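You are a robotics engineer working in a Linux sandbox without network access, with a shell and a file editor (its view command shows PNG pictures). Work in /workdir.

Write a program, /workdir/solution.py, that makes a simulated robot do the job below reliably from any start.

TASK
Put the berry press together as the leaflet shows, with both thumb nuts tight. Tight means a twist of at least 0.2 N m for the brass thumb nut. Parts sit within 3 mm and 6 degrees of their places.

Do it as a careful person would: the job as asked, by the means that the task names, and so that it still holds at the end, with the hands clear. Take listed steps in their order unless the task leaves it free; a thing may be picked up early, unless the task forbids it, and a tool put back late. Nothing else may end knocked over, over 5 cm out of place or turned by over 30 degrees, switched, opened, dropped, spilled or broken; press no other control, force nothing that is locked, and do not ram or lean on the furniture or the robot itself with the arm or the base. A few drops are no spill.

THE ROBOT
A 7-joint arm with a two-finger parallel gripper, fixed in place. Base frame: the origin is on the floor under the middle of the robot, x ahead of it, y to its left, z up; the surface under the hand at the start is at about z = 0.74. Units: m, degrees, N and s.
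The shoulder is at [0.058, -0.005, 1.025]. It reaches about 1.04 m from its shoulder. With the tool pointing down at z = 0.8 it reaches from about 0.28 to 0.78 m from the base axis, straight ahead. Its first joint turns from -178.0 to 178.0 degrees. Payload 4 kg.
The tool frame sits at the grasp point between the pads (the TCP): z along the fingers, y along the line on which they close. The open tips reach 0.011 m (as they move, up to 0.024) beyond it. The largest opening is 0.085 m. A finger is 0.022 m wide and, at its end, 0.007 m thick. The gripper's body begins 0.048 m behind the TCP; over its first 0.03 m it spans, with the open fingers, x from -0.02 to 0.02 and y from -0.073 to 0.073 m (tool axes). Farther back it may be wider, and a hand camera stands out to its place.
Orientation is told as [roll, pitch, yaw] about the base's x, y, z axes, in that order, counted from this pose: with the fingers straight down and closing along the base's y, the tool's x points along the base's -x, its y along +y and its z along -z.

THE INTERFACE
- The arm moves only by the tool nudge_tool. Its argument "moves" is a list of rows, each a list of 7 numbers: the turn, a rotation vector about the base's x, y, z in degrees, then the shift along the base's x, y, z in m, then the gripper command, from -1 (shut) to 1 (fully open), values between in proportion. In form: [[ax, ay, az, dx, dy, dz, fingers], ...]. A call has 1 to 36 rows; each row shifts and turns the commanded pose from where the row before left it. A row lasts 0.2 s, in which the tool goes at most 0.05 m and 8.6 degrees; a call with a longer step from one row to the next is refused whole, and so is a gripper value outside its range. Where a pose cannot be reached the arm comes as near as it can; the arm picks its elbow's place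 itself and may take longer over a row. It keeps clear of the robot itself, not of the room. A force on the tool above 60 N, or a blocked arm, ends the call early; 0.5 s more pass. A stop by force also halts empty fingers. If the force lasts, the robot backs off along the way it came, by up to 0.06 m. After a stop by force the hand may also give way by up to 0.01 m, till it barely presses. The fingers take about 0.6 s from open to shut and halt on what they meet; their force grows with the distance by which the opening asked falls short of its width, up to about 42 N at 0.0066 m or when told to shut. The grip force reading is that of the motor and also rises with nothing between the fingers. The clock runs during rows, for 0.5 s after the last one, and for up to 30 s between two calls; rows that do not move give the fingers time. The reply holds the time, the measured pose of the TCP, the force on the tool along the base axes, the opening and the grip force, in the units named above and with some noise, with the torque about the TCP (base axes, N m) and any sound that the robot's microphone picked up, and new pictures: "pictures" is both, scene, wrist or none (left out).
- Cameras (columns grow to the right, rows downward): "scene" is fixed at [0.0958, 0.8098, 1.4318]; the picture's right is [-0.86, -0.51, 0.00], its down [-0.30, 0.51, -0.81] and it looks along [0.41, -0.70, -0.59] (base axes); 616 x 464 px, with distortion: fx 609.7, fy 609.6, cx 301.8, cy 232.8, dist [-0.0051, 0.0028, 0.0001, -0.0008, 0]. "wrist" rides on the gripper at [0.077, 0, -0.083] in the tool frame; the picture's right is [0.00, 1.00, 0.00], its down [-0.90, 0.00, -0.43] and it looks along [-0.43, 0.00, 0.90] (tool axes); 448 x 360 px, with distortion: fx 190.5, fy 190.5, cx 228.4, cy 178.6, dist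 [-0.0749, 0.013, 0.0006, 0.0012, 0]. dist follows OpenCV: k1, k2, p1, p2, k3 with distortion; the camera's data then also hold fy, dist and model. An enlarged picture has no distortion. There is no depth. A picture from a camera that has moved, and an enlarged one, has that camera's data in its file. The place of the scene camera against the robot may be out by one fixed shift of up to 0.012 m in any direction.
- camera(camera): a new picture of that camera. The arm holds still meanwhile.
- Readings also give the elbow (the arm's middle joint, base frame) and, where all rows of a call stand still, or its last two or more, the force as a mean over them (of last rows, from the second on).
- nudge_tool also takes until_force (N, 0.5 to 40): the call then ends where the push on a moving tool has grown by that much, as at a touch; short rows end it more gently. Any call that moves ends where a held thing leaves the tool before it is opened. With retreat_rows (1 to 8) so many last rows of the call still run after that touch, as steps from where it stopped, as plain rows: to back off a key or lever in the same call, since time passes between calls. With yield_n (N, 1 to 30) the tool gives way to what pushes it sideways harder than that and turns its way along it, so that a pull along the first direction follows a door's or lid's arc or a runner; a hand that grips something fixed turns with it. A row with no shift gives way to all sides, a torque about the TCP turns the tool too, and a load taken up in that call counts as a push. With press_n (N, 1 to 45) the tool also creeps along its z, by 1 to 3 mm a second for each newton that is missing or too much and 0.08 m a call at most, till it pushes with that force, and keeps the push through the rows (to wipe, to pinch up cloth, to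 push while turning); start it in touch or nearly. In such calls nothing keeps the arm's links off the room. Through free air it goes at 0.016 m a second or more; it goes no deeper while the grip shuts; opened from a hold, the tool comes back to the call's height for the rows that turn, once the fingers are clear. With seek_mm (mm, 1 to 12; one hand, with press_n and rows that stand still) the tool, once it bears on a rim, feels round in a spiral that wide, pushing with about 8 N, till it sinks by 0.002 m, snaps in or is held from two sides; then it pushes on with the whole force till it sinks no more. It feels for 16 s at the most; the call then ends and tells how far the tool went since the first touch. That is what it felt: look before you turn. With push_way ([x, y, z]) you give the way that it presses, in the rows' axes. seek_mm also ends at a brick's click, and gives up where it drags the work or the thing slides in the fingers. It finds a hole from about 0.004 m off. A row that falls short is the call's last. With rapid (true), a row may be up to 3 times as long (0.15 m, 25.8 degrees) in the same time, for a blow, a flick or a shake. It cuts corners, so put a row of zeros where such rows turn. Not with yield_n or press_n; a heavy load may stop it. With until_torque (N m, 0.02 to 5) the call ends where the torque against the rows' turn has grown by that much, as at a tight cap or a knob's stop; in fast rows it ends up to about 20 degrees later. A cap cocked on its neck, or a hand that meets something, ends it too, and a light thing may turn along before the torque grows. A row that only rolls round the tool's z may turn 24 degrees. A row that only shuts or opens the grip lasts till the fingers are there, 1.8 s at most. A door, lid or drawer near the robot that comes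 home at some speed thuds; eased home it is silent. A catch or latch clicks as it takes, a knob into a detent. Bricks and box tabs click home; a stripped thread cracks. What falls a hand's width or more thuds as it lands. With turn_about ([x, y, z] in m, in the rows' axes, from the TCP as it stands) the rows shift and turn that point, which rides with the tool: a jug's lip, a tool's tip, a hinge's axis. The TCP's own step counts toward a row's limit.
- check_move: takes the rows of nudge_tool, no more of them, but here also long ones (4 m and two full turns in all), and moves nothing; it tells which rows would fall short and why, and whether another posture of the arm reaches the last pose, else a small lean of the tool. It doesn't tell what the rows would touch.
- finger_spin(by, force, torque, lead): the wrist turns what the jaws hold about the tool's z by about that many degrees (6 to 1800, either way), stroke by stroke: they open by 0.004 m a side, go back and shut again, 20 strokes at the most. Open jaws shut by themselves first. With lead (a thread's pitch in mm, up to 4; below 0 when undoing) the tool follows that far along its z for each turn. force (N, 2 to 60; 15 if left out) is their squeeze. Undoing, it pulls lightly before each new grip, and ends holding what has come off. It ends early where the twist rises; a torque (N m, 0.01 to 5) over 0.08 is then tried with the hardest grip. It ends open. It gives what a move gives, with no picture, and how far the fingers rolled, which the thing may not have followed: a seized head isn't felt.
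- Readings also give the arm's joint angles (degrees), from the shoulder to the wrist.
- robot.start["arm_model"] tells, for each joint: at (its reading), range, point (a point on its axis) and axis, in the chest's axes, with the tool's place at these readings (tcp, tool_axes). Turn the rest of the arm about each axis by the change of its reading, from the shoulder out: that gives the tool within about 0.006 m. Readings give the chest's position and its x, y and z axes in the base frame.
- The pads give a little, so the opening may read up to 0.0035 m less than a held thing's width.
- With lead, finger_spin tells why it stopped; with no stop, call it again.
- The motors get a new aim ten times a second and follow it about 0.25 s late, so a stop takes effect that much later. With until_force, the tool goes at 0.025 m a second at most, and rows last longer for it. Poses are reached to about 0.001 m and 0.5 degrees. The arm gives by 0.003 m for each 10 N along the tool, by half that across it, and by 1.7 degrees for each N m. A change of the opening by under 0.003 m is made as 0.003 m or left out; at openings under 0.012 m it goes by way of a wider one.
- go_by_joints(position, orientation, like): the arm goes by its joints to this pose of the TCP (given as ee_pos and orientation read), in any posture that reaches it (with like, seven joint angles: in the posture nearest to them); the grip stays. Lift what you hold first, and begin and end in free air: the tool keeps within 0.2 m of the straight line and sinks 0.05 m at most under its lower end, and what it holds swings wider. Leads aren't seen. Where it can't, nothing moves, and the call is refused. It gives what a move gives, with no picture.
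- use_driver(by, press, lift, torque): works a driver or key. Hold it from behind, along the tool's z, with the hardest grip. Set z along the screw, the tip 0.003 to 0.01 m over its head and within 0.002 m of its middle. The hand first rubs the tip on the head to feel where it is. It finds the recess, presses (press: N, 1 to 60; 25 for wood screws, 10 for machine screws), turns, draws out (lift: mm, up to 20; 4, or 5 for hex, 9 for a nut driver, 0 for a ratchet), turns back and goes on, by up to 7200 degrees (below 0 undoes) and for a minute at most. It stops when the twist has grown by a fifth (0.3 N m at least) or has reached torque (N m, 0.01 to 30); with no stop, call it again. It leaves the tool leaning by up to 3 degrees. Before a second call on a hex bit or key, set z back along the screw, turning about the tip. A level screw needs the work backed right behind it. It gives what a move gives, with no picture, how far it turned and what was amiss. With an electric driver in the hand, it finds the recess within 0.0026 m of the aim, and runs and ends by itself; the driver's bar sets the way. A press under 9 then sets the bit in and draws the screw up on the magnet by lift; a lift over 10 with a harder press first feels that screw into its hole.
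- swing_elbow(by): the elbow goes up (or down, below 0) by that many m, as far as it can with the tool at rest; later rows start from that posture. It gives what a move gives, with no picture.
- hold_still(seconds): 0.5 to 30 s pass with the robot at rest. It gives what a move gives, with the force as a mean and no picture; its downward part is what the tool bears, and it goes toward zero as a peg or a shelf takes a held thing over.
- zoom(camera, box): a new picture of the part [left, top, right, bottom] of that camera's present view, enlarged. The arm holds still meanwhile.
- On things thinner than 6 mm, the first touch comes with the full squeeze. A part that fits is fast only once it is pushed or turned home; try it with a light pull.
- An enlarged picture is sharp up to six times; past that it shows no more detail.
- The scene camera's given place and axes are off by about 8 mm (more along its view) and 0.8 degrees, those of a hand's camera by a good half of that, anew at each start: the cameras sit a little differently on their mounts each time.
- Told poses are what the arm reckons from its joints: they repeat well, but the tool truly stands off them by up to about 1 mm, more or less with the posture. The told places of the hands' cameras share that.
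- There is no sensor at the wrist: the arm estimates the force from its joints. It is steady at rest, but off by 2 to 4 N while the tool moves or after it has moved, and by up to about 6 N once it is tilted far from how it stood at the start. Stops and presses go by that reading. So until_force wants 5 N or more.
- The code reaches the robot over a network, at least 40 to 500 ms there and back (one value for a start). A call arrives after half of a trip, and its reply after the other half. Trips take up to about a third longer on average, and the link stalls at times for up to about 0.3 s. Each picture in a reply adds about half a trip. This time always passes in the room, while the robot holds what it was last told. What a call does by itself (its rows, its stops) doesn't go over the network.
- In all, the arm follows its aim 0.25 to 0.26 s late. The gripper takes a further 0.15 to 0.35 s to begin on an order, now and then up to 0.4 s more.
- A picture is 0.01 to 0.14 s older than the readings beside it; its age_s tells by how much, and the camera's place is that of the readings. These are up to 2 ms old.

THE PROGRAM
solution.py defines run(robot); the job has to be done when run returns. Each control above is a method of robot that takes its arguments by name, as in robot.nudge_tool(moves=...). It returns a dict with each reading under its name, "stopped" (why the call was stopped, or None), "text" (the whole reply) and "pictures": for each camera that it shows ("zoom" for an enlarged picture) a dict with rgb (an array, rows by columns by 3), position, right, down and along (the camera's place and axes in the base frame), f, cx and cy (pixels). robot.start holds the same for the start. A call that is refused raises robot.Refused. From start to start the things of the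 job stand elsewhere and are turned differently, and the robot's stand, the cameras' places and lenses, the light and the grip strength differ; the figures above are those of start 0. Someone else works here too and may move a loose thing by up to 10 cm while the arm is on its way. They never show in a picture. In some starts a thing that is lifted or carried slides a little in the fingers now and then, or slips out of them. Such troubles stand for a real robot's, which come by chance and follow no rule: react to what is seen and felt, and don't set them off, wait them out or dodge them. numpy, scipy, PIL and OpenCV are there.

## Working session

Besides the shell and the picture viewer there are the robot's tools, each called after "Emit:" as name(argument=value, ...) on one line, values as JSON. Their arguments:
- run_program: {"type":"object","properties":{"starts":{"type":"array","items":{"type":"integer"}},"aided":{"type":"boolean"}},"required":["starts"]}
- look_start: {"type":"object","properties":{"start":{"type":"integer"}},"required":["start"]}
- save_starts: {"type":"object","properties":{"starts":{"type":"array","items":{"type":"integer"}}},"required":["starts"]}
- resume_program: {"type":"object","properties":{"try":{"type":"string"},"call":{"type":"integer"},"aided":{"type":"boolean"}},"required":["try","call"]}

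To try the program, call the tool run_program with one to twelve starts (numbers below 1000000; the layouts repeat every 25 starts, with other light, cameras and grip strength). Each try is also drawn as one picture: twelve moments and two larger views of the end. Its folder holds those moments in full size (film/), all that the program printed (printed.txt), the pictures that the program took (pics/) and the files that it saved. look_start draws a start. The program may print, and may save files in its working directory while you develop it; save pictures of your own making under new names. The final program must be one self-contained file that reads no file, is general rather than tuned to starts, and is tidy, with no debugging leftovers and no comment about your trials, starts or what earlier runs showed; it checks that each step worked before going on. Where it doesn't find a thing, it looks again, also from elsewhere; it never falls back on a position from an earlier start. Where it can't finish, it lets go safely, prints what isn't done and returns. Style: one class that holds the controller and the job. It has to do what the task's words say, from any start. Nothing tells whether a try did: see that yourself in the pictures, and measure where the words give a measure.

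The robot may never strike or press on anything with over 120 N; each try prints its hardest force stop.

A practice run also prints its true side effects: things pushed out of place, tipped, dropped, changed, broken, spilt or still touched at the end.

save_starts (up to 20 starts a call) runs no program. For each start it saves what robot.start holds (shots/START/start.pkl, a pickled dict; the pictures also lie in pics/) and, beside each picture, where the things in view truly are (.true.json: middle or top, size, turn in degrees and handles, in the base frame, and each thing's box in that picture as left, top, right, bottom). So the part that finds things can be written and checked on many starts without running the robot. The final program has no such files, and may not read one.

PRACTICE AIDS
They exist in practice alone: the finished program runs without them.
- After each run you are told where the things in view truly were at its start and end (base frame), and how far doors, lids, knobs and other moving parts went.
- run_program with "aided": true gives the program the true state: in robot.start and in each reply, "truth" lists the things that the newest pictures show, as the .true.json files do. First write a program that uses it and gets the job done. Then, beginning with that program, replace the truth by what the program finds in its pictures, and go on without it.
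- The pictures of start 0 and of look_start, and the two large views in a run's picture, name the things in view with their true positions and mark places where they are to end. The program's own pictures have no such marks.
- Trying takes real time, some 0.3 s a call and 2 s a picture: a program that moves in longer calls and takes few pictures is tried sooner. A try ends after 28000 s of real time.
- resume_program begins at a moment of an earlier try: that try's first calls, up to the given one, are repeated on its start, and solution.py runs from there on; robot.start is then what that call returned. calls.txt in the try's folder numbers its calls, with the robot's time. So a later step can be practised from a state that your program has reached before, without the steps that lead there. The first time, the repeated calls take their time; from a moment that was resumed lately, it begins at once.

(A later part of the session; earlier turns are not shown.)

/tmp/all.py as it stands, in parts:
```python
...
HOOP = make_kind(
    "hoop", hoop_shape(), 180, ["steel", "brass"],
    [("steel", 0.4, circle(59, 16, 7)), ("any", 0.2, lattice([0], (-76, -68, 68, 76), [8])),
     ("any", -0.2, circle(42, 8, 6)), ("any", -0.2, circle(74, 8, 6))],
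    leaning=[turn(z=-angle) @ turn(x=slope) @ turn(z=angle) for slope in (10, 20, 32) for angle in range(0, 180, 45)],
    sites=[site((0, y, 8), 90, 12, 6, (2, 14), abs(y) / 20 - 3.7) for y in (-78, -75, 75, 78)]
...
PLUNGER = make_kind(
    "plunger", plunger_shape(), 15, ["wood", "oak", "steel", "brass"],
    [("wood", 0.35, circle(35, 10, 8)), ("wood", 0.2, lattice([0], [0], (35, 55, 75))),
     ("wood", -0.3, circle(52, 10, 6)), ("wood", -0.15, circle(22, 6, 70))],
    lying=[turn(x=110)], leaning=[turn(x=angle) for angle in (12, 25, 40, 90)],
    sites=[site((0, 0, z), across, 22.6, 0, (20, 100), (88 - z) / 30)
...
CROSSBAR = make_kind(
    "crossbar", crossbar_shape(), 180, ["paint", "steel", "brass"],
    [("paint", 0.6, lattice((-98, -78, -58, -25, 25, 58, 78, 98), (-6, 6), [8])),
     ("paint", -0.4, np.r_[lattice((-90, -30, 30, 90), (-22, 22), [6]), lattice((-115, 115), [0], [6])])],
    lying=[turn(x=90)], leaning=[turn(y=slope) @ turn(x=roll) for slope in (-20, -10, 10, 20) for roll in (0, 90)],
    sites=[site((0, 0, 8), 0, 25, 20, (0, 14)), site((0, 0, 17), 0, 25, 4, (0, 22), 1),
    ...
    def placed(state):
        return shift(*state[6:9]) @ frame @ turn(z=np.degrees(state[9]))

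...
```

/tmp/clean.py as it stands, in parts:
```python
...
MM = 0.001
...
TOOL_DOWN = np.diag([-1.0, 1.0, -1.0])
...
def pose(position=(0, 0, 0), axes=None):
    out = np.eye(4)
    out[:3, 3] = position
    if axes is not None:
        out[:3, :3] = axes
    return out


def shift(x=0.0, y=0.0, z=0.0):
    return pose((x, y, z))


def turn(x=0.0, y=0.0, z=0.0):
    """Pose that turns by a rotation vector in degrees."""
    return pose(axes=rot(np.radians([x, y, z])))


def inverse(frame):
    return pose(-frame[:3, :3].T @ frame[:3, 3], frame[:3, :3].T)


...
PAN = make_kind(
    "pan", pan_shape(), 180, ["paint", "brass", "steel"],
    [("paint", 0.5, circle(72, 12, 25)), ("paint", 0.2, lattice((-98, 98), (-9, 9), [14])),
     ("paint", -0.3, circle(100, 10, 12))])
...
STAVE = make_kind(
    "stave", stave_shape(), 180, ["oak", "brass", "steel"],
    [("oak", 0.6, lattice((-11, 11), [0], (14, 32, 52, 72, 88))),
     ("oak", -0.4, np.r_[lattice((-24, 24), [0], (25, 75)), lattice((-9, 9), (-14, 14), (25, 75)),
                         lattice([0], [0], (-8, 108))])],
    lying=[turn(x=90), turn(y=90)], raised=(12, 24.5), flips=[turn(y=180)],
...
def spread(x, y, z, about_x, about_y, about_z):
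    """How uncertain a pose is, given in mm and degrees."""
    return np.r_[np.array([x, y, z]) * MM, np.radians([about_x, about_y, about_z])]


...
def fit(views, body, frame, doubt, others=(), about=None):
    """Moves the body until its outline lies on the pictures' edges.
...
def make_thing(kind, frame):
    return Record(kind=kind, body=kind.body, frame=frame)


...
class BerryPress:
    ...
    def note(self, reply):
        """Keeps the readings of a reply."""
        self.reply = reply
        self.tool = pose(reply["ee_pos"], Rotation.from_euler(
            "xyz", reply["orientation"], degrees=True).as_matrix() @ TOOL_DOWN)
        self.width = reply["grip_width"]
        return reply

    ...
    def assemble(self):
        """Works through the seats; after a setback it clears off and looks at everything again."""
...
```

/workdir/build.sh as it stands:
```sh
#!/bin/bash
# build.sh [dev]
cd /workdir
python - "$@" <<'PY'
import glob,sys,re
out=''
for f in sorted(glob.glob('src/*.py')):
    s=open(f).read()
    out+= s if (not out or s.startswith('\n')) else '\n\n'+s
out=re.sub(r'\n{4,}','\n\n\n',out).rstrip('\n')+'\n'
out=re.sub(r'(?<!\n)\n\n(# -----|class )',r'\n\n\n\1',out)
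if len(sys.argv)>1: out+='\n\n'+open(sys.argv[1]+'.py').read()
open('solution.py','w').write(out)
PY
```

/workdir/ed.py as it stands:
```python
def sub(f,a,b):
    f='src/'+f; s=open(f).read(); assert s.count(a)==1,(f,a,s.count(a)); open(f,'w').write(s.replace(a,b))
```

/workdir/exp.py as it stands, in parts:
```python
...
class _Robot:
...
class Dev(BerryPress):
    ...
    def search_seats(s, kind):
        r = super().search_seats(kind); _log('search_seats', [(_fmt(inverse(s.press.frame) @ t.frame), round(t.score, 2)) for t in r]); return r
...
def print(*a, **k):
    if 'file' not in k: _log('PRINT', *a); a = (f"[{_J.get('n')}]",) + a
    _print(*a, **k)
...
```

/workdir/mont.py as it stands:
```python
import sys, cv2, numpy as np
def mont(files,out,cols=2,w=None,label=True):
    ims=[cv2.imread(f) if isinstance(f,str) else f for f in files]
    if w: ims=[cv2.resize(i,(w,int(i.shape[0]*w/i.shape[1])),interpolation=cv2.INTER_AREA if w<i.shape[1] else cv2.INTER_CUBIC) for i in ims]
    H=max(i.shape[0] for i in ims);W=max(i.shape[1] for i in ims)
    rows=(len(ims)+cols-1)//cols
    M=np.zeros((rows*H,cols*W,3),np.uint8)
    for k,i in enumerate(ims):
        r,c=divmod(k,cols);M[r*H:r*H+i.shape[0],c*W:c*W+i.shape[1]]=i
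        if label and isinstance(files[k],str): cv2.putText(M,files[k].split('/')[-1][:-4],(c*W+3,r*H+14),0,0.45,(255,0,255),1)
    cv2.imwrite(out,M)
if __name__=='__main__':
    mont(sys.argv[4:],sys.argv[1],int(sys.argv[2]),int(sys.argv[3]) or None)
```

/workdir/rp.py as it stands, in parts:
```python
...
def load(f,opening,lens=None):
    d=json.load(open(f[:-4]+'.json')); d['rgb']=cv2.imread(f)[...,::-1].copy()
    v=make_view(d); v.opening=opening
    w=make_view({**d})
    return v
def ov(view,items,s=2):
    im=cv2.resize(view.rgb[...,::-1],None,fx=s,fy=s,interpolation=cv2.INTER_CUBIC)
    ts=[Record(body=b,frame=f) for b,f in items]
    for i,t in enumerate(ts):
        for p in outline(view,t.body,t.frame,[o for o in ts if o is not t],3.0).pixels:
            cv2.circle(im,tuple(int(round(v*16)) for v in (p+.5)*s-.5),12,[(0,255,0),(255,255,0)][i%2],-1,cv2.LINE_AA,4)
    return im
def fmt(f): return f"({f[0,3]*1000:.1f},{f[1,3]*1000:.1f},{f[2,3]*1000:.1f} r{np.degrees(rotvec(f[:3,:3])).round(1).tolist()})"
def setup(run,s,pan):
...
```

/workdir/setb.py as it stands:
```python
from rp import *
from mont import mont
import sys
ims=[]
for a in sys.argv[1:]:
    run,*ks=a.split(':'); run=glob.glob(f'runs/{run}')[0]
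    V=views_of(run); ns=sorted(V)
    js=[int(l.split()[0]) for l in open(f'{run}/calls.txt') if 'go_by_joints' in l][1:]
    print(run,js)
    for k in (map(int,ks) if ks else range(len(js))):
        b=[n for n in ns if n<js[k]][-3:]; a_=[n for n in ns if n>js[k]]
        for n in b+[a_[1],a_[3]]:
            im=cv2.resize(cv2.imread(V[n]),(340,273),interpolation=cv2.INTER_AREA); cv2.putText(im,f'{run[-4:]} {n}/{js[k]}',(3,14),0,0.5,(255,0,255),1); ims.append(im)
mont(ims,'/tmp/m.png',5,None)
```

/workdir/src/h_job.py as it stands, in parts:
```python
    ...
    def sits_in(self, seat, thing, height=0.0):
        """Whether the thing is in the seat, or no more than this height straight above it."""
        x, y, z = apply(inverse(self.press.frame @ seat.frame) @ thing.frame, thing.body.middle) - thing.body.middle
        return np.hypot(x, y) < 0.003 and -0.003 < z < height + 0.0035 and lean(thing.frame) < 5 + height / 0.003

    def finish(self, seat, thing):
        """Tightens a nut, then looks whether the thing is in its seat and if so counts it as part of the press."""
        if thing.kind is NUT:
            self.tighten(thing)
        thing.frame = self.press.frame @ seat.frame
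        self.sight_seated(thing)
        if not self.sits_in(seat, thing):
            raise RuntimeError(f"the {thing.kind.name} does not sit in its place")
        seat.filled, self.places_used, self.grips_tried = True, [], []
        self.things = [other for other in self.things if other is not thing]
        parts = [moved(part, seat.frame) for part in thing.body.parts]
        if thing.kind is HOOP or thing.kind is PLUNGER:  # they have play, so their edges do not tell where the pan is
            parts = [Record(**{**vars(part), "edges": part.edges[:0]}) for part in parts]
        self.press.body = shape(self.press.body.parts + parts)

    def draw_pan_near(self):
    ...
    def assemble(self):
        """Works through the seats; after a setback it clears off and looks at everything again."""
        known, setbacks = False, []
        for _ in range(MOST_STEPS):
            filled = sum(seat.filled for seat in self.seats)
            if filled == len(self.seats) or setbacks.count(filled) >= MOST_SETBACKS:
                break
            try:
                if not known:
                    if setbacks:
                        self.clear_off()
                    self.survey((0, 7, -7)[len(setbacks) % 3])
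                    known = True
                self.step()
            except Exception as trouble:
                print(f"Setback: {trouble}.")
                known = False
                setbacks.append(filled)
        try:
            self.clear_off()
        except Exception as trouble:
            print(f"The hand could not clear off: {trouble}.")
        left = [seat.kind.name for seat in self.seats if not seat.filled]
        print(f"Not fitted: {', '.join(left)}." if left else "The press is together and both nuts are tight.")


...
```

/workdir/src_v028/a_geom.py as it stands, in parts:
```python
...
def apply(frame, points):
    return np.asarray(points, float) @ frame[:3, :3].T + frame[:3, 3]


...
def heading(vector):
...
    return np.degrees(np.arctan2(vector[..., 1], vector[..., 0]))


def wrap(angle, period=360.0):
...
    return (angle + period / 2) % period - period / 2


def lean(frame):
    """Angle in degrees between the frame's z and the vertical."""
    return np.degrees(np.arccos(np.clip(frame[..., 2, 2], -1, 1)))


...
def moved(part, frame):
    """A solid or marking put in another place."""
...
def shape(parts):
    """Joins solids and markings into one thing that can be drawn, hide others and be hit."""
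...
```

View /tmp/m.png

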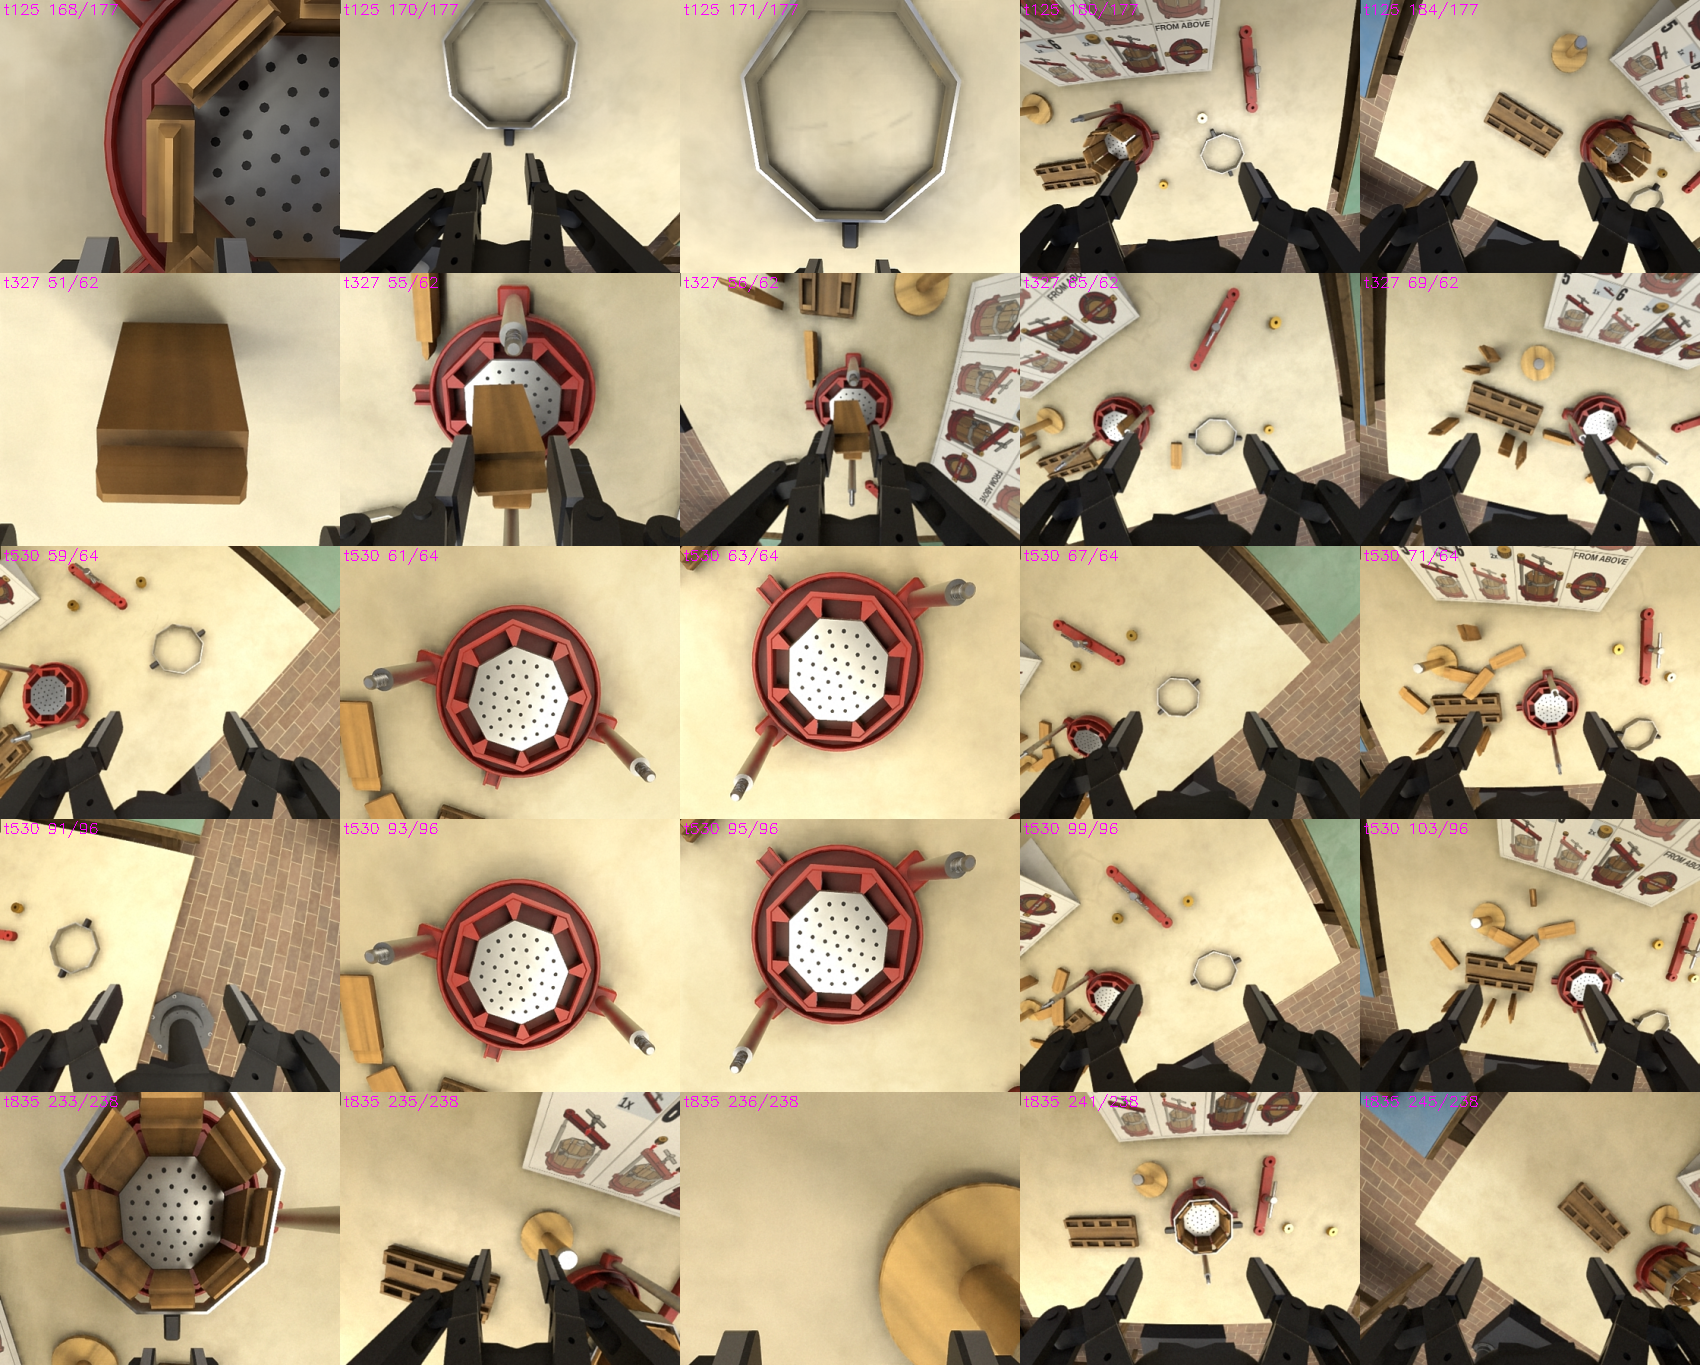

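```bash
cd /workdir && python setb.py 029_start530:3:4 030_start1041:1:2:3
```

```text
runs/029_start530 [40, 64, 96, 264, 291, 372, 504]
runs/030_start1041 [142, 198, 227, 273, 364, 385, 406, 427, 448]
```

View /tmp/m.png

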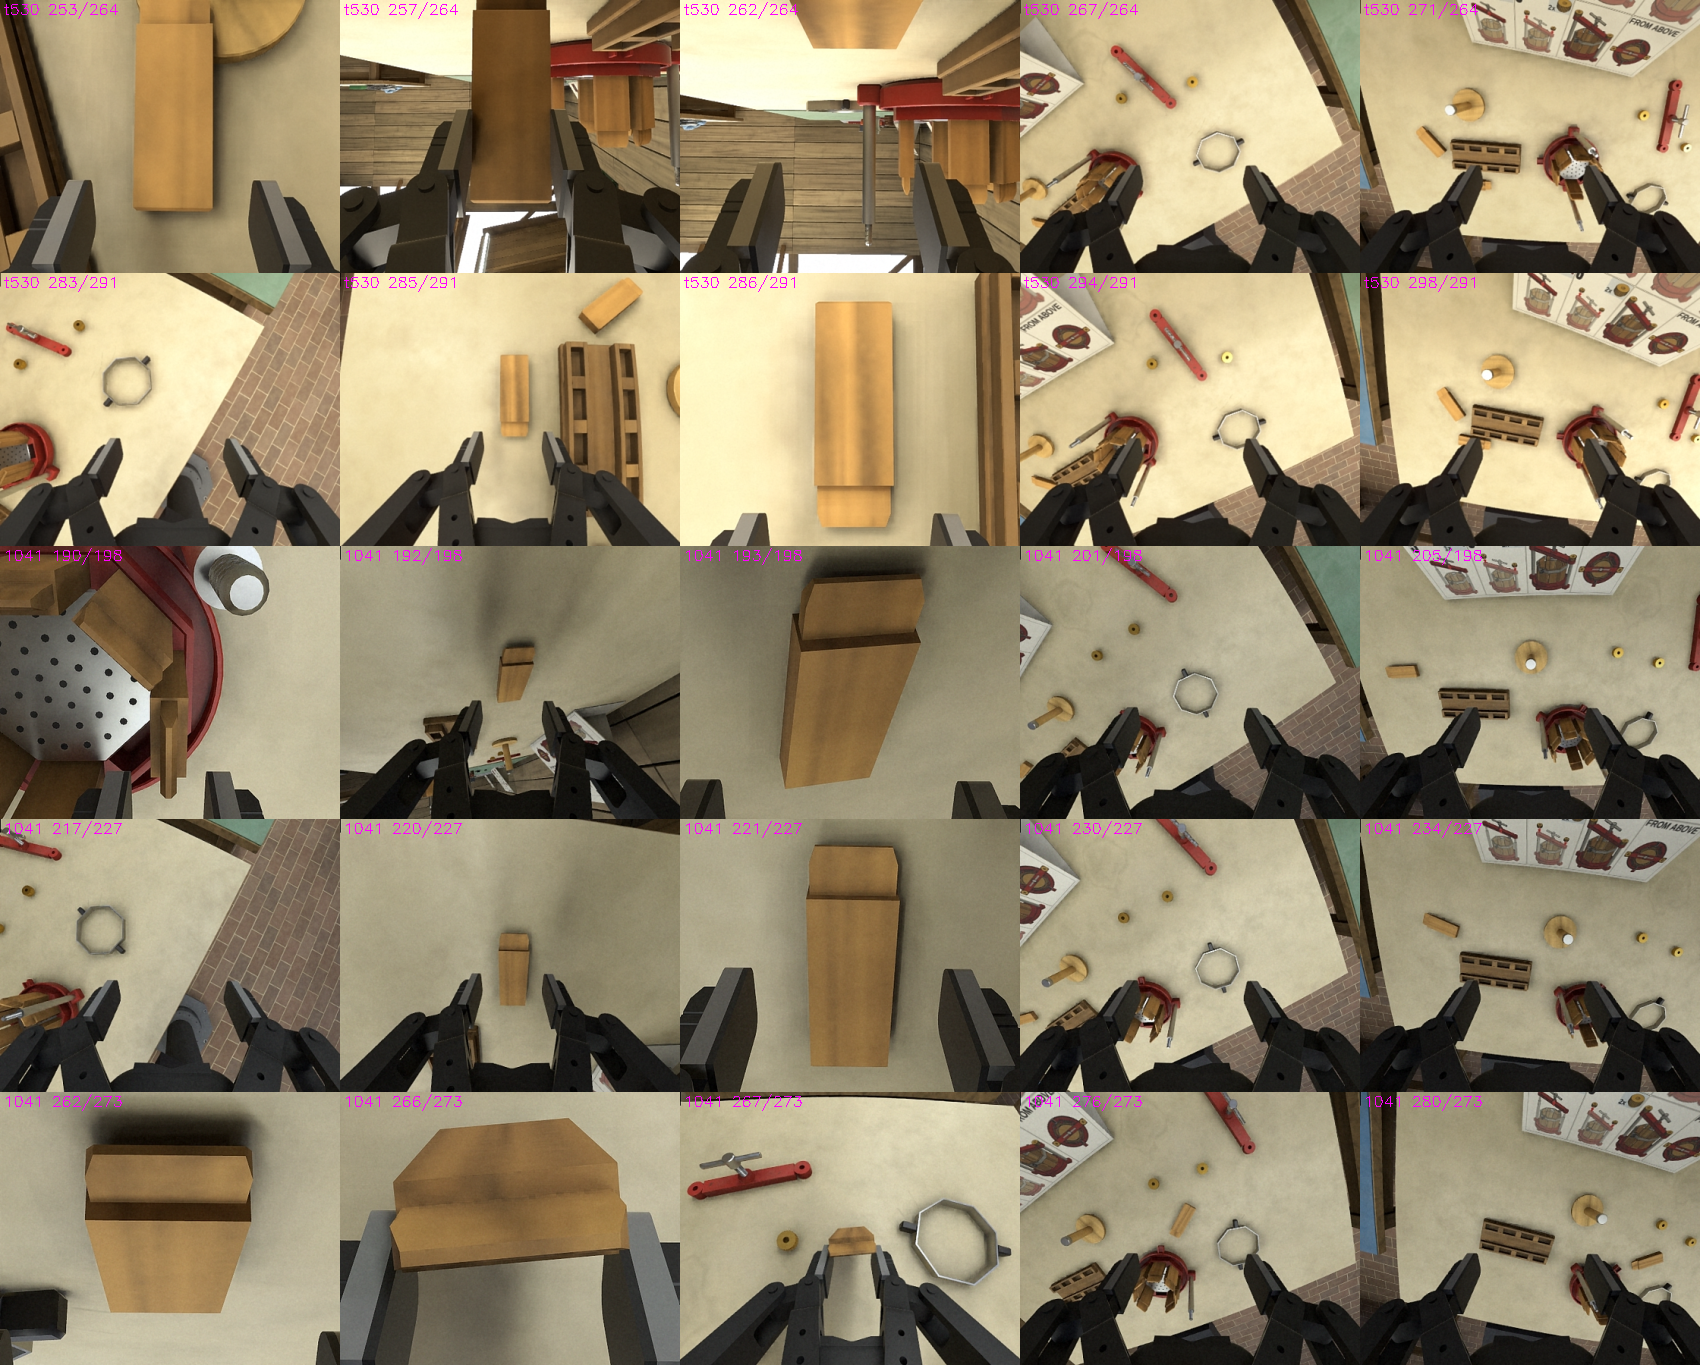

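Emit:
save_starts(starts=[327])

```text
shots/327: start.pkl, pics/000_scene.true.json, pics/000_wrist.true.json
```

```bash
cd /workdir && cat src/[a-h]*.py > /tmp/clean.py && cat > an327.py <<'E'
from rp import *
from mont import mont
get,c=setup('runs/029_start327',327,shift(0.6145,-0.03,0.74)@turn(z=-89))
v=get(55,36,c.lens_error); pan=make_thing(PAN,c.frame)
ims=[]
for z in (80,85,91):
    fr=inverse(shift(z=z*MM)@turn(z=90)@pose(axes=TOOL_DOWN))
    for d in (spread(2,.4,1.5,.6,2.5,.6),spread(6,.4,4.5,.6,7.5,.6),spread(4,1,4,4,5,5)):
        f=fit([v],STAVE.body,v.tool@fr,d,[pan],v.tool@shift(z=0.012))
        rel=inverse(v.tool)@f.frame@inverse(fr)
        print(z,round(f.score,2),fmt(rel))
    ims.append(ov(v,[(STAVE.body,f.frame)],1.2))
mont(ims,'/tmp/m.png',3,None)
E
python an327.py
```

```text
80 0.27 (1.7,0.5,-2.0 r[0.2, 1.2, -0.1])
80 0.28 (10.5,0.4,3.2 r[0.4, 4.3, -0.1])
80 0.36 (1.0,1.1,-4.7 r[7.1, 2.6, 1.8])
85 0.24 (5.7,-0.2,0.3 r[0.1, -3.9, 0.0])
85 0.28 (5.2,0.1,5.3 r[0.5, 6.3, -0.5])
85 0.35 (5.0,0.1,10.6 r[2.1, 1.4, -2.5])
91 0.24 (4.5,0.1,-1.1 r[0.4, 1.8, 0.1])
91 0.26 (4.8,0.1,4.4 r[0.3, 5.0, -0.1])
91 0.46 (-1.4,2.0,8.6 r[6.2, -2.9, 0.8])
```

View /tmp/m.png

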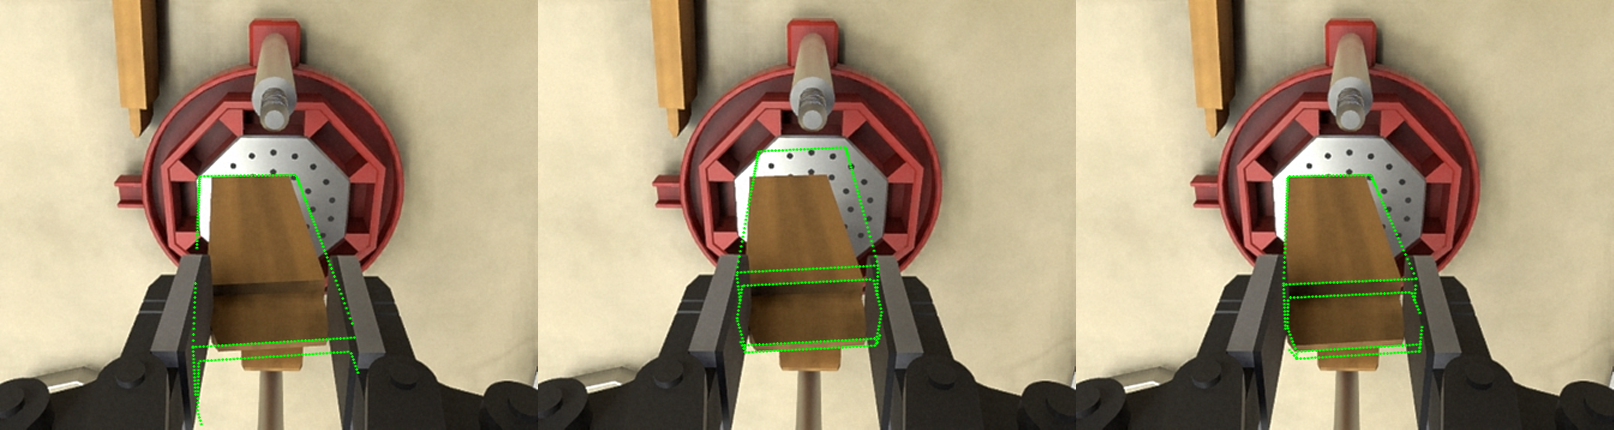

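```bash
cd /workdir && python - <<'E'
from ed import sub
sub('h_job.py','''        x, y, z = apply(inverse(self.press.frame @ seat.frame) @ thing.frame, thing.body.middle) - thing.body.middle
        return np.hypot(x, y) < 0.003 and -0.003 < z < height + 0.0035 and lean(thing.frame) < 5 + height / 0.003
''','''        placed = inverse(self.press.frame @ seat.frame) @ thing.frame
        x, y, z = apply(placed, thing.body.middle) - thing.body.middle
        turned = thing.kind is HOOP and abs(wrap(heading(placed[:, 0]), HOOP.period)) > 5
        return (np.hypot(x, y) < 0.003 and -0.003 < z < height + 0.0035
                and lean(thing.frame) < 5 + height / 0.003 and not turned)

    def mark(self, seat, filled):
        """Notes whether a seat is filled and gives the press the shape that follows."""
        seat.filled = filled
        parts = list(PAN.body.parts)
        for kind, frame in ((other.kind, other.frame) for other in self.seats if other.filled):
            for part in kind.body.parts:
                parts.append(moved(part, frame))
                if kind is HOOP or kind is PLUNGER:  # they have play, so their edges do not tell where the pan is
                    parts[-1].edges = part.edges[:0]
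        self.press.body = shape(parts)

    def check_hoop(self):
        """Counts the hoop as loose again if it has been knocked askew while it can still be lifted off."""
        seat, above = (next(seat for seat in self.seats if seat.kind is kind) for kind in (HOOP, CROSSBAR))
        if seat.filled and not above.filled:
            self.mark(seat, False)
            askew = [thing for thing in self.search_seats(HOOP) if not self.sits_in(seat, thing)]
            self.things += askew
            self.mark(seat, not askew)
''')
sub('h_job.py','''        seat.filled, self.places_used, self.grips_tried = True, [], []
        self.things = [other for other in self.things if other is not thing]
        parts = [moved(part, seat.frame) for part in thing.body.parts]
        if thing.kind is HOOP or thing.kind is PLUNGER:  # they have play, so their edges do not tell where the pan is
            parts = [Record(**{**vars(part), "edges": part.edges[:0]}) for part in parts]
        self.press.body = shape(self.press.body.parts + parts)
''','''        self.mark(seat, True)
        self.things = [other for other in self.things if other is not thing]
        self.places_used, self.grips_tried = [], []
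''')
sub('h_job.py','''                    known = True
''','''                    self.check_hoop()
                    known = True
''')
E
cat exp.py; cat dev.py | head -70; grep -n "def wrap" -A3 src/a_geom.py; grep -n "def heading" -A3 src/a_geom.py
```

```text
# ---- dev logging (not part of the final program)
import time as _time
_LOG = open('log.txt', 'w')
_J = {}
_T0 = _time.time()
SKIP = ()
def _log(*a):
    j = _J.get('j')
    print(f"[{_J.get('n',0)} t={j.reply['time_s']:.0f} r={_time.time()-_T0:.0f}]" if j else '', *a, file=_LOG, flush=True)
def _fmt(f):
    return f"({f[0,3]*1000:.1f},{f[1,3]*1000:.1f},{f[2,3]*1000:.1f} r{np.degrees(rotvec(f[:3,:3])).round(1).tolist()})"
def _overlay(view, items, name):
    im = cv2.resize(view.rgb[..., ::-1], None, fx=2, fy=2, interpolation=cv2.INTER_CUBIC)
    ts = [Record(body=b, frame=f) for b, f in items]
    for i, t in enumerate(ts):
        for p in outline(view, t.body, t.frame, [o for o in ts if o is not t], 3.0).pixels:
            cv2.circle(im, tuple(int(round(v * 16)) for v in (p + .5) * 2 - .5), 12, [(255, 255, 0), (0, 255, 0)][i % 2], -1, cv2.LINE_AA, 4)
    cv2.imwrite(f"o{_J['n']:03d}_{name}.jpg", im, [1, 80])
class _Robot:
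    def __init__(s, r): s.r = r; s.start = r.start; s.Refused = r.Refused
    def __getattr__(s, k):
        def call(**a):
            _J['n'] = _J.get('n', 0) + 1
            out = getattr(s.r, k)(**a)
            if out.get('truth'): _J['truth'] = out['truth']
            if out.get('stopped') or k == 'finger_spin': _log('  ', k, 'STOP', str(out.get('stopped'))[:48], 'F', out.get('wrist_force'), 'T', out.get('torque'), 'w', out.get('grip_width'), 'z', out['ee_pos'][2], out.get('fingers rolled', ''))
            if 'sound' in out.get('text', '').lower() or 'heard' in out.get('text', '').lower(): _log('   SOUND', [l for l in out['text'].split('\n') if 'sound' in l.lower() or 'heard' in l.lower()])
            if 'short' in out.get('text', '').lower(): _log('   SHORT', [l for l in out['text'].split('\n') if 'short' in l.lower()])
            return out
        return call
_fit0 = fit
def fit(*a, **k):
    _J['fit'] = r = _fit0(*a, **k); _J['best'] = max(_J.get('prev', 0), r.score); _J['prev'] = r.score; return r
class _Done(Exception): pass
class Dev(BerryPress):
    def __init__(s, r):
        super().__init__(r); _J['j'] = s
    def look(s, points=None):
        s.view = v = super().look(points)
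        import pickle
        pickle.dump(dict(png=cv2.imencode('.jpg', v.rgb, [1, 97])[1], view={k: x for k, x in vars(v).items() if k != 'rgb'}, lens=s.lens_error, table=s.table,
                         things=[(t.kind.name, t.frame) for t in s.things], load=s.load and (s.load.kind.name, s.load.frame), filled=[x.filled for x in s.seats]), open(f"s{_J['n']:04d}.pkl", 'wb'))
        return v
    def survey(s, o):
        super().survey(o)
        _log('survey', len(s.things), 'lens', (s.lens_error[:3] * 1000).round(1), 'table', round(s.table, 4), *[f"{t.kind.name[:3]}{np.round(apply(t.frame,t.body.middle)*1000).astype(int).tolist()}L{lean(t.frame):.0f}/{getattr(t,'score',0):.2f}" for t in s.things])
    def take(s, p):
        t = p.thing.frame @ p.grip.take; f0 = p.thing.frame
        _log('take', p.thing.kind.name, _fmt(f0), f'w{p.grip.width*1000:.0f} tilt{180-lean(t):.0f} roll{np.degrees(np.arcsin(t[2,1])):.0f} q7 {s.posture(t)[6]:.0f} gap{p.gap*1000:.0f} hold', (p.grip.hold[:3, 3] * 1000).round())
        try: return super().take(p)
        finally:
            _log('   seen', _fmt(inverse(f0) @ p.thing.frame), f"score {_J['best']:.2f} width {s.width*1000:.1f} F {s.reply['grip_force']}")
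            _overlay(s.view, [(p.thing.body, p.thing.frame)], 'take')
    def sight_load(s, v):
        f0 = s.load.frame
        try: super().sight_load(v)
        finally: _log('   load', _fmt(inverse(f0) @ s.load.frame), f"{_J['best']:.2f}")
    def sight_press(s, v, o):
        f0 = s.press.frame
        try: super().sight_press(v, o)
        finally:
            _log('   press', _fmt(inverse(f0) @ s.press.frame), f"{_J['fit'].score:.2f}")
            if s.load: _overlay(v, [(s.press.body, s.press.frame), (s.load.body, v.tool @ s.load.frame)], 'seat')
    def insert(s, seat):
        s.seat = seat; _log('insert', _fmt(seat))
        try: super().insert(seat)
        finally: s.seat = None
    def move(s, *g, **o):
        r = super().move(*g, **o)
        if getattr(s, 'seat', None) is not None and s.load and o.get('speed', 1) < 0.04:
            _log('   at', _fmt(inverse(s.press.frame @ s.seat) @ s.tool @ s.load.frame), 'F', s.reply['wrist_force'])
        elif g and not r and apart(s.tool, g[-1])[0] > 0.004: _log('   OFF', _fmt(inverse(g[-1]) @ s.tool), s.reply['joint angles'])
        return r
    def sight_seated(s, thing):
        f0 = thing.frame
        try: super().sight_seated(thing)
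        finally:
            _log('   seated', thing.kind.name, _fmt(inverse(f0) @ thing.frame), f"z {(thing.frame[2,3]-s.press.frame[2,3])*1000:.1f} {_J['best']:.2f}")
            _overlay(s.view, [(s.press.body, s.press.frame), (thing.body, thing.frame)], 'confirm')
    def search_seats(s, kind):
        r = super().search_seats(kind); _log('search_seats', [(_fmt(inverse(s.press.frame) @ t.frame), round(t.score, 2)) for t in r]); return r
    def next_seat(s):
        keep = s.seats
        s.seats = [x for x in keep if x.kind.name not in SKIP]
        try:
            if all(x.filled for x in s.seats): raise _Done()
            return super().next_seat()
        finally: s.seats = keep
    def set_down(s, goal):
        _log('set_down', _fmt(goal)); super().set_down(goal); _log('   now', _fmt(inverse(goal) @ s.things[-1].frame), f"{_J['fit'].score:.2f}")
    def draw_pan_near(s):
        f0 = s.press.frame; r = super().draw_pan_near()
        if r: _log('dragged', _fmt(inverse(f0) @ s.press.frame))
        return r
    def clear_off(s):
        import sys
        _log('clear_off'); super().clear_off()
_print = print
def print(*a, **k):
    if 'file' not in k: _log('PRINT', *a); a = (f"[{_J.get('n')}]",) + a
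    _print(*a, **k)
def run(robot):
    t0 = _time.time(); c0 = _time.process_time()
    j = Dev(_Robot(robot))
    try: j.assemble()
    except _Done: j.clear_off(); print('done (partial)')
    print(f"sim {j.reply['time_s']:.0f}s real {_time.time()-t0:.0f}s cpu {_time.process_time()-c0:.0f}s")
class Off(Dev):
    done = set()
    def insert(j, seat):
        n = sum(s.filled for s in j.seats)
        if n in (0, 2) and n not in j.done:
            j.done.add(n); j.press.frame = (shift(0.0, 0.07) if n else shift(-0.05, -0.03)) @ j.press.frame; _log('belief shifted')
        super().insert(seat)
    def put_aside(j):
        f0 = j.press.frame
        try: super().put_aside()
        finally: _log('put_aside: press', _fmt(inverse(f0) @ j.press.frame), 'left', _fmt(j.things[-1].frame))
    def step(j):
        if sum(s.filled for s in j.seats) >= 3:
            for s in j.seats: s.filled = True
            return
        super().step()
def run(robot):
    Off(_Robot(robot)).assemble()
# ---- dev logging (not part of the final program)
import time as _time
_LOG = open('log.txt', 'w')
_J = {}
_T0 = _time.time()
SKIP = ()
def _log(*a):
    j = _J.get('j')
    print(f"[{_J.get('n',0)} t={j.reply['time_s']:.0f} r={_time.time()-_T0:.0f}]" if j else '', *a, file=_LOG, flush=True)
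def _fmt(f):
    return f"({f[0,3]*1000:.1f},{f[1,3]*1000:.1f},{f[2,3]*1000:.1f} r{np.degrees(rotvec(f[:3,:3])).round(1).tolist()})"
def _overlay(view, items, name):
    im = cv2.resize(view.rgb[..., ::-1], None, fx=2, fy=2, interpolation=cv2.INTER_CUBIC)
    ts = [Record(body=b, frame=f) for b, f in items]
    for i, t in enumerate(ts):
        for p in outline(view, t.body, t.frame, [o for o in ts if o is not t], 3.0).pixels:
            cv2.circle(im, tuple(int(round(v * 16)) for v in (p + .5) * 2 - .5), 12, [(255, 255, 0), (0, 255, 0)][i % 2], -1, cv2.LINE_AA, 4)
    cv2.imwrite(f"o{_J['n']:03d}_{name}.jpg", im, [1, 80])
class _Robot:
    def __init__(s, r): s.r = r; s.start = r.start; s.Refused = r.Refused
    def __getattr__(s, k):
        def call(**a):
            _J['n'] = _J.get('n', 0) + 1
            out = getattr(s.r, k)(**a)
            if out.get('truth'): _J['truth'] = out['truth']
            if out.get('stopped') or k == 'finger_spin': _log('  ', k, 'STOP', str(out.get('stopped'))[:48], 'F', out.get('wrist_force'), 'T', out.get('torque'), 'w', out.get('grip_width'), 'z', out['ee_pos'][2], out.get('fingers rolled', ''))
            if 'sound' in out.get('text', '').lower() or 'heard' in out.get('text', '').lower(): _log('   SOUND', [l for l in out['text'].split('\n') if 'sound' in l.lower() or 'heard' in l.lower()])
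            if 'short' in out.get('text', '').lower(): _log('   SHORT', [l for l in out['text'].split('\n') if 'short' in l.lower()])
            return out
        return call
_fit0 = fit
def fit(*a, **k):
    _J['fit'] = r = _fit0(*a, **k); _J['best'] = max(_J.get('prev', 0), r.score); _J['prev'] = r.score; return r
class _Done(Exception): pass
class Dev(BerryPress):
    def __init__(s, r):
        super().__init__(r); _J['j'] = s
    def look(s, points=None):
        s.view = v = super().look(points)
        import pickle
        pickle.dump(dict(png=cv2.imencode('.jpg', v.rgb, [1, 97])[1], view={k: x for k, x in vars(v).items() if k != 'rgb'}, lens=s.lens_error, table=s.table,
                         things=[(t.kind.name, t.frame) for t in s.things], load=s.load and (s.load.kind.name, s.load.frame), filled=[x.filled for x in s.seats]), open(f"s{_J['n']:04d}.pkl", 'wb'))
        return v
    def survey(s, o):
        super().survey(o)
        _log('survey', len(s.things), 'lens', (s.lens_error[:3] * 1000).round(1), 'table', round(s.table, 4), *[f"{t.kind.name[:3]}{np.round(apply(t.frame,t.body.middle)*1000).astype(int).tolist()}L{lean(t.frame):.0f}/{getattr(t,'score',0):.2f}" for t in s.things])
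    def take(s, p):
        t = p.thing.frame @ p.grip.take; f0 = p.thing.frame
        _log('take', p.thing.kind.name, _fmt(f0), f'w{p.grip.width*1000:.0f} tilt{180-lean(t):.0f} roll{np.degrees(np.arcsin(t[2,1])):.0f} q7 {s.posture(t)[6]:.0f} gap{p.gap*1000:.0f} hold', (p.grip.hold[:3, 3] * 1000).round())
        try: return super().take(p)
        finally:
            _log('   seen', _fmt(inverse(f0) @ p.thing.frame), f"score {_J['best']:.2f} width {s.width*1000:.1f} F {s.reply['grip_force']}")
            _overlay(s.view, [(p.thing.body, p.thing.frame)], 'take')
    def sight_load(s, v):
        f0 = s.load.frame
        try: super().sight_load(v)
        finally: _log('   load', _fmt(inverse(f0) @ s.load.frame), f"{_J['best']:.2f}")
    def sight_press(s, v, o):
        f0 = s.press.frame
        try: super().sight_press(v, o)
        finally:
            _log('   press', _fmt(inverse(f0) @ s.press.frame), f"{_J['fit'].score:.2f}")
            if s.load: _overlay(v, [(s.press.body, s.press.frame), (s.load.body, v.tool @ s.load.frame)], 'seat')
    def insert(s, seat):
        s.seat = seat; _log('insert', _fmt(seat))
        try: super().insert(seat)
        finally: s.seat = None
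    def move(s, *g, **o):
        r = super().move(*g, **o)
        if getattr(s, 'seat', None) is not None and s.load and o.get('speed', 1) < 0.04:
88:def wrap(angle, period=360.0):
89-    """The angle brought within half a period of zero."""
90-    return (angle + period / 2) % period - period / 2
91-
83:def heading(vector):
84-    """Direction of a vector as seen from above."""
85-    return np.degrees(np.arctan2(vector[..., 1], vector[..., 0]))
86-
```

```bash
cd /workdir && cat src/[a-h]*.py > /tmp/clean.py && python - <<'E'
from rp import *
get,c=setup('runs/030_start1041',1041,shift(0.4665,-0.1025,0.74)@turn(z=61))
import base64,zlib
st=pickle.load(open('shots/1041/start.pkl','rb'))
def plain(x):
    if isinstance(x,dict): return {k:plain(v) for k,v in x.items() if k not in('text','truth')}
    if isinstance(x,np.ndarray): return x.tolist() if x.ndim<3 else list(x.shape)
    return x
st=plain(st)
open('exp.py','w').write(open('dev.py').read()+f'''
ST={st!r}
def run(robot):
    for p in ST['pictures'].values(): p['rgb']=np.zeros(p['rgb'],np.uint8)
    r=_Robot(robot); now=r.start; r.start=ST
    j=Dev(r); j.note(now); j.aim=j.tool; j.opening=0.008
    j.lens_error=np.array({c.lens_error.tolist()}); j.press=make_thing(PAN,np.array({c.frame.tolist()})); j.table=j.press.frame[2,3]; j.things=[j.press]
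    j.table_top=cv2.convexHull(np.array([[.39,.36],[.39,-.42],[.88,-.5],[1,.3]],np.float32))
    for s in j.seats[:10]: j.mark(s,True)
    j.assemble()
''')
E
./build.sh exp && python -c "import ast;ast.parse(open('solution.py').read())"
```

```text
(no output)
```

Emit:
resume_program(try="030_start1041", call=363)

```text
start 1041: the program ran to its end; ended at 1528 s after 175 calls; force stops 0; side effects: none; picture: runs/034_start1041/film.png
truly, at the start (base frame, m): press pan middle [0.475, -0.107, 0.824], turned 61.0 degrees; oak stave middle [0.459, 0.308, 0.79], turned -144.0 degrees; oak stave middle [0.64, 0.247, 0.79], turned 144.0 degrees; oak stave middle [0.486, 0.174, 0.79], turned 80.0 degrees; oak stave middle [0.491, 0.058, 0.79], turned 17.0 degrees; oak stave middle [0.598, 0.31, 0.79], turned -96.0 degrees; oak stave middle [0.419, 0.229, 0.747], turned 95.0 degrees; oak stave middle [0.464, 0.1, 0.79], turned -4.0 degrees; oak stave middle [0.438, 0.174, 0.79], turned 126.0 degrees; steel hoop middle [0.45, -0.353, 0.748], turned 75.0 degrees; wooden plunger middle [0.691, 0.013, 0.791], turned -164.0 degrees; crossbar middle [0.775, -0.455, 0.769], turned -168.0 degrees; brass thumb nut middle [0.714, -0.221, 0.747], turned 159.0 degrees; brass thumb nut middle [0.691, -0.349, 0.747], turned -146.0 degrees
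truly, at the end (base frame, m): press pan middle [0.475, -0.107, 0.824], turned 61.0 degrees; oak stave middle [0.481, -0.154, 0.804], turned -164.0 degrees; oak stave middle [0.451, -0.052, 0.804], turned -165.0 degrees; oak stave middle [0.492, -0.056, 0.804], turned 151.0 degrees; oak stave middle [0.517, -0.087, 0.804], turned -74.0 degrees; oak stave middle [0.42, -0.077, 0.804], turned -119.0 degrees; oak stave middle [0.416, -0.118, 0.804], turned 105.0 degrees; oak stave middle [0.513, -0.128, 0.804], turned 61.0 degrees; oak stave middle [0.441, -0.149, 0.804], turned 151.0 degrees; steel hoop middle [0.466, -0.103, 0.844], turned 62.0 degrees; wooden plunger middle [0.466, -0.103, 0.829], turned 177.0 degrees; crossbar middle [0.467, -0.102, 0.915], turned 61.0 degrees; brass thumb nut middle [0.422, -0.183, 0.907], turned 112.0 degrees; brass thumb nut middle [0.511, -0.022, 0.907], turned -128.0 degrees
[47] Setback: the crossbar slipped out of the fingers.
[175] The press is together and both nuts are tight.
```

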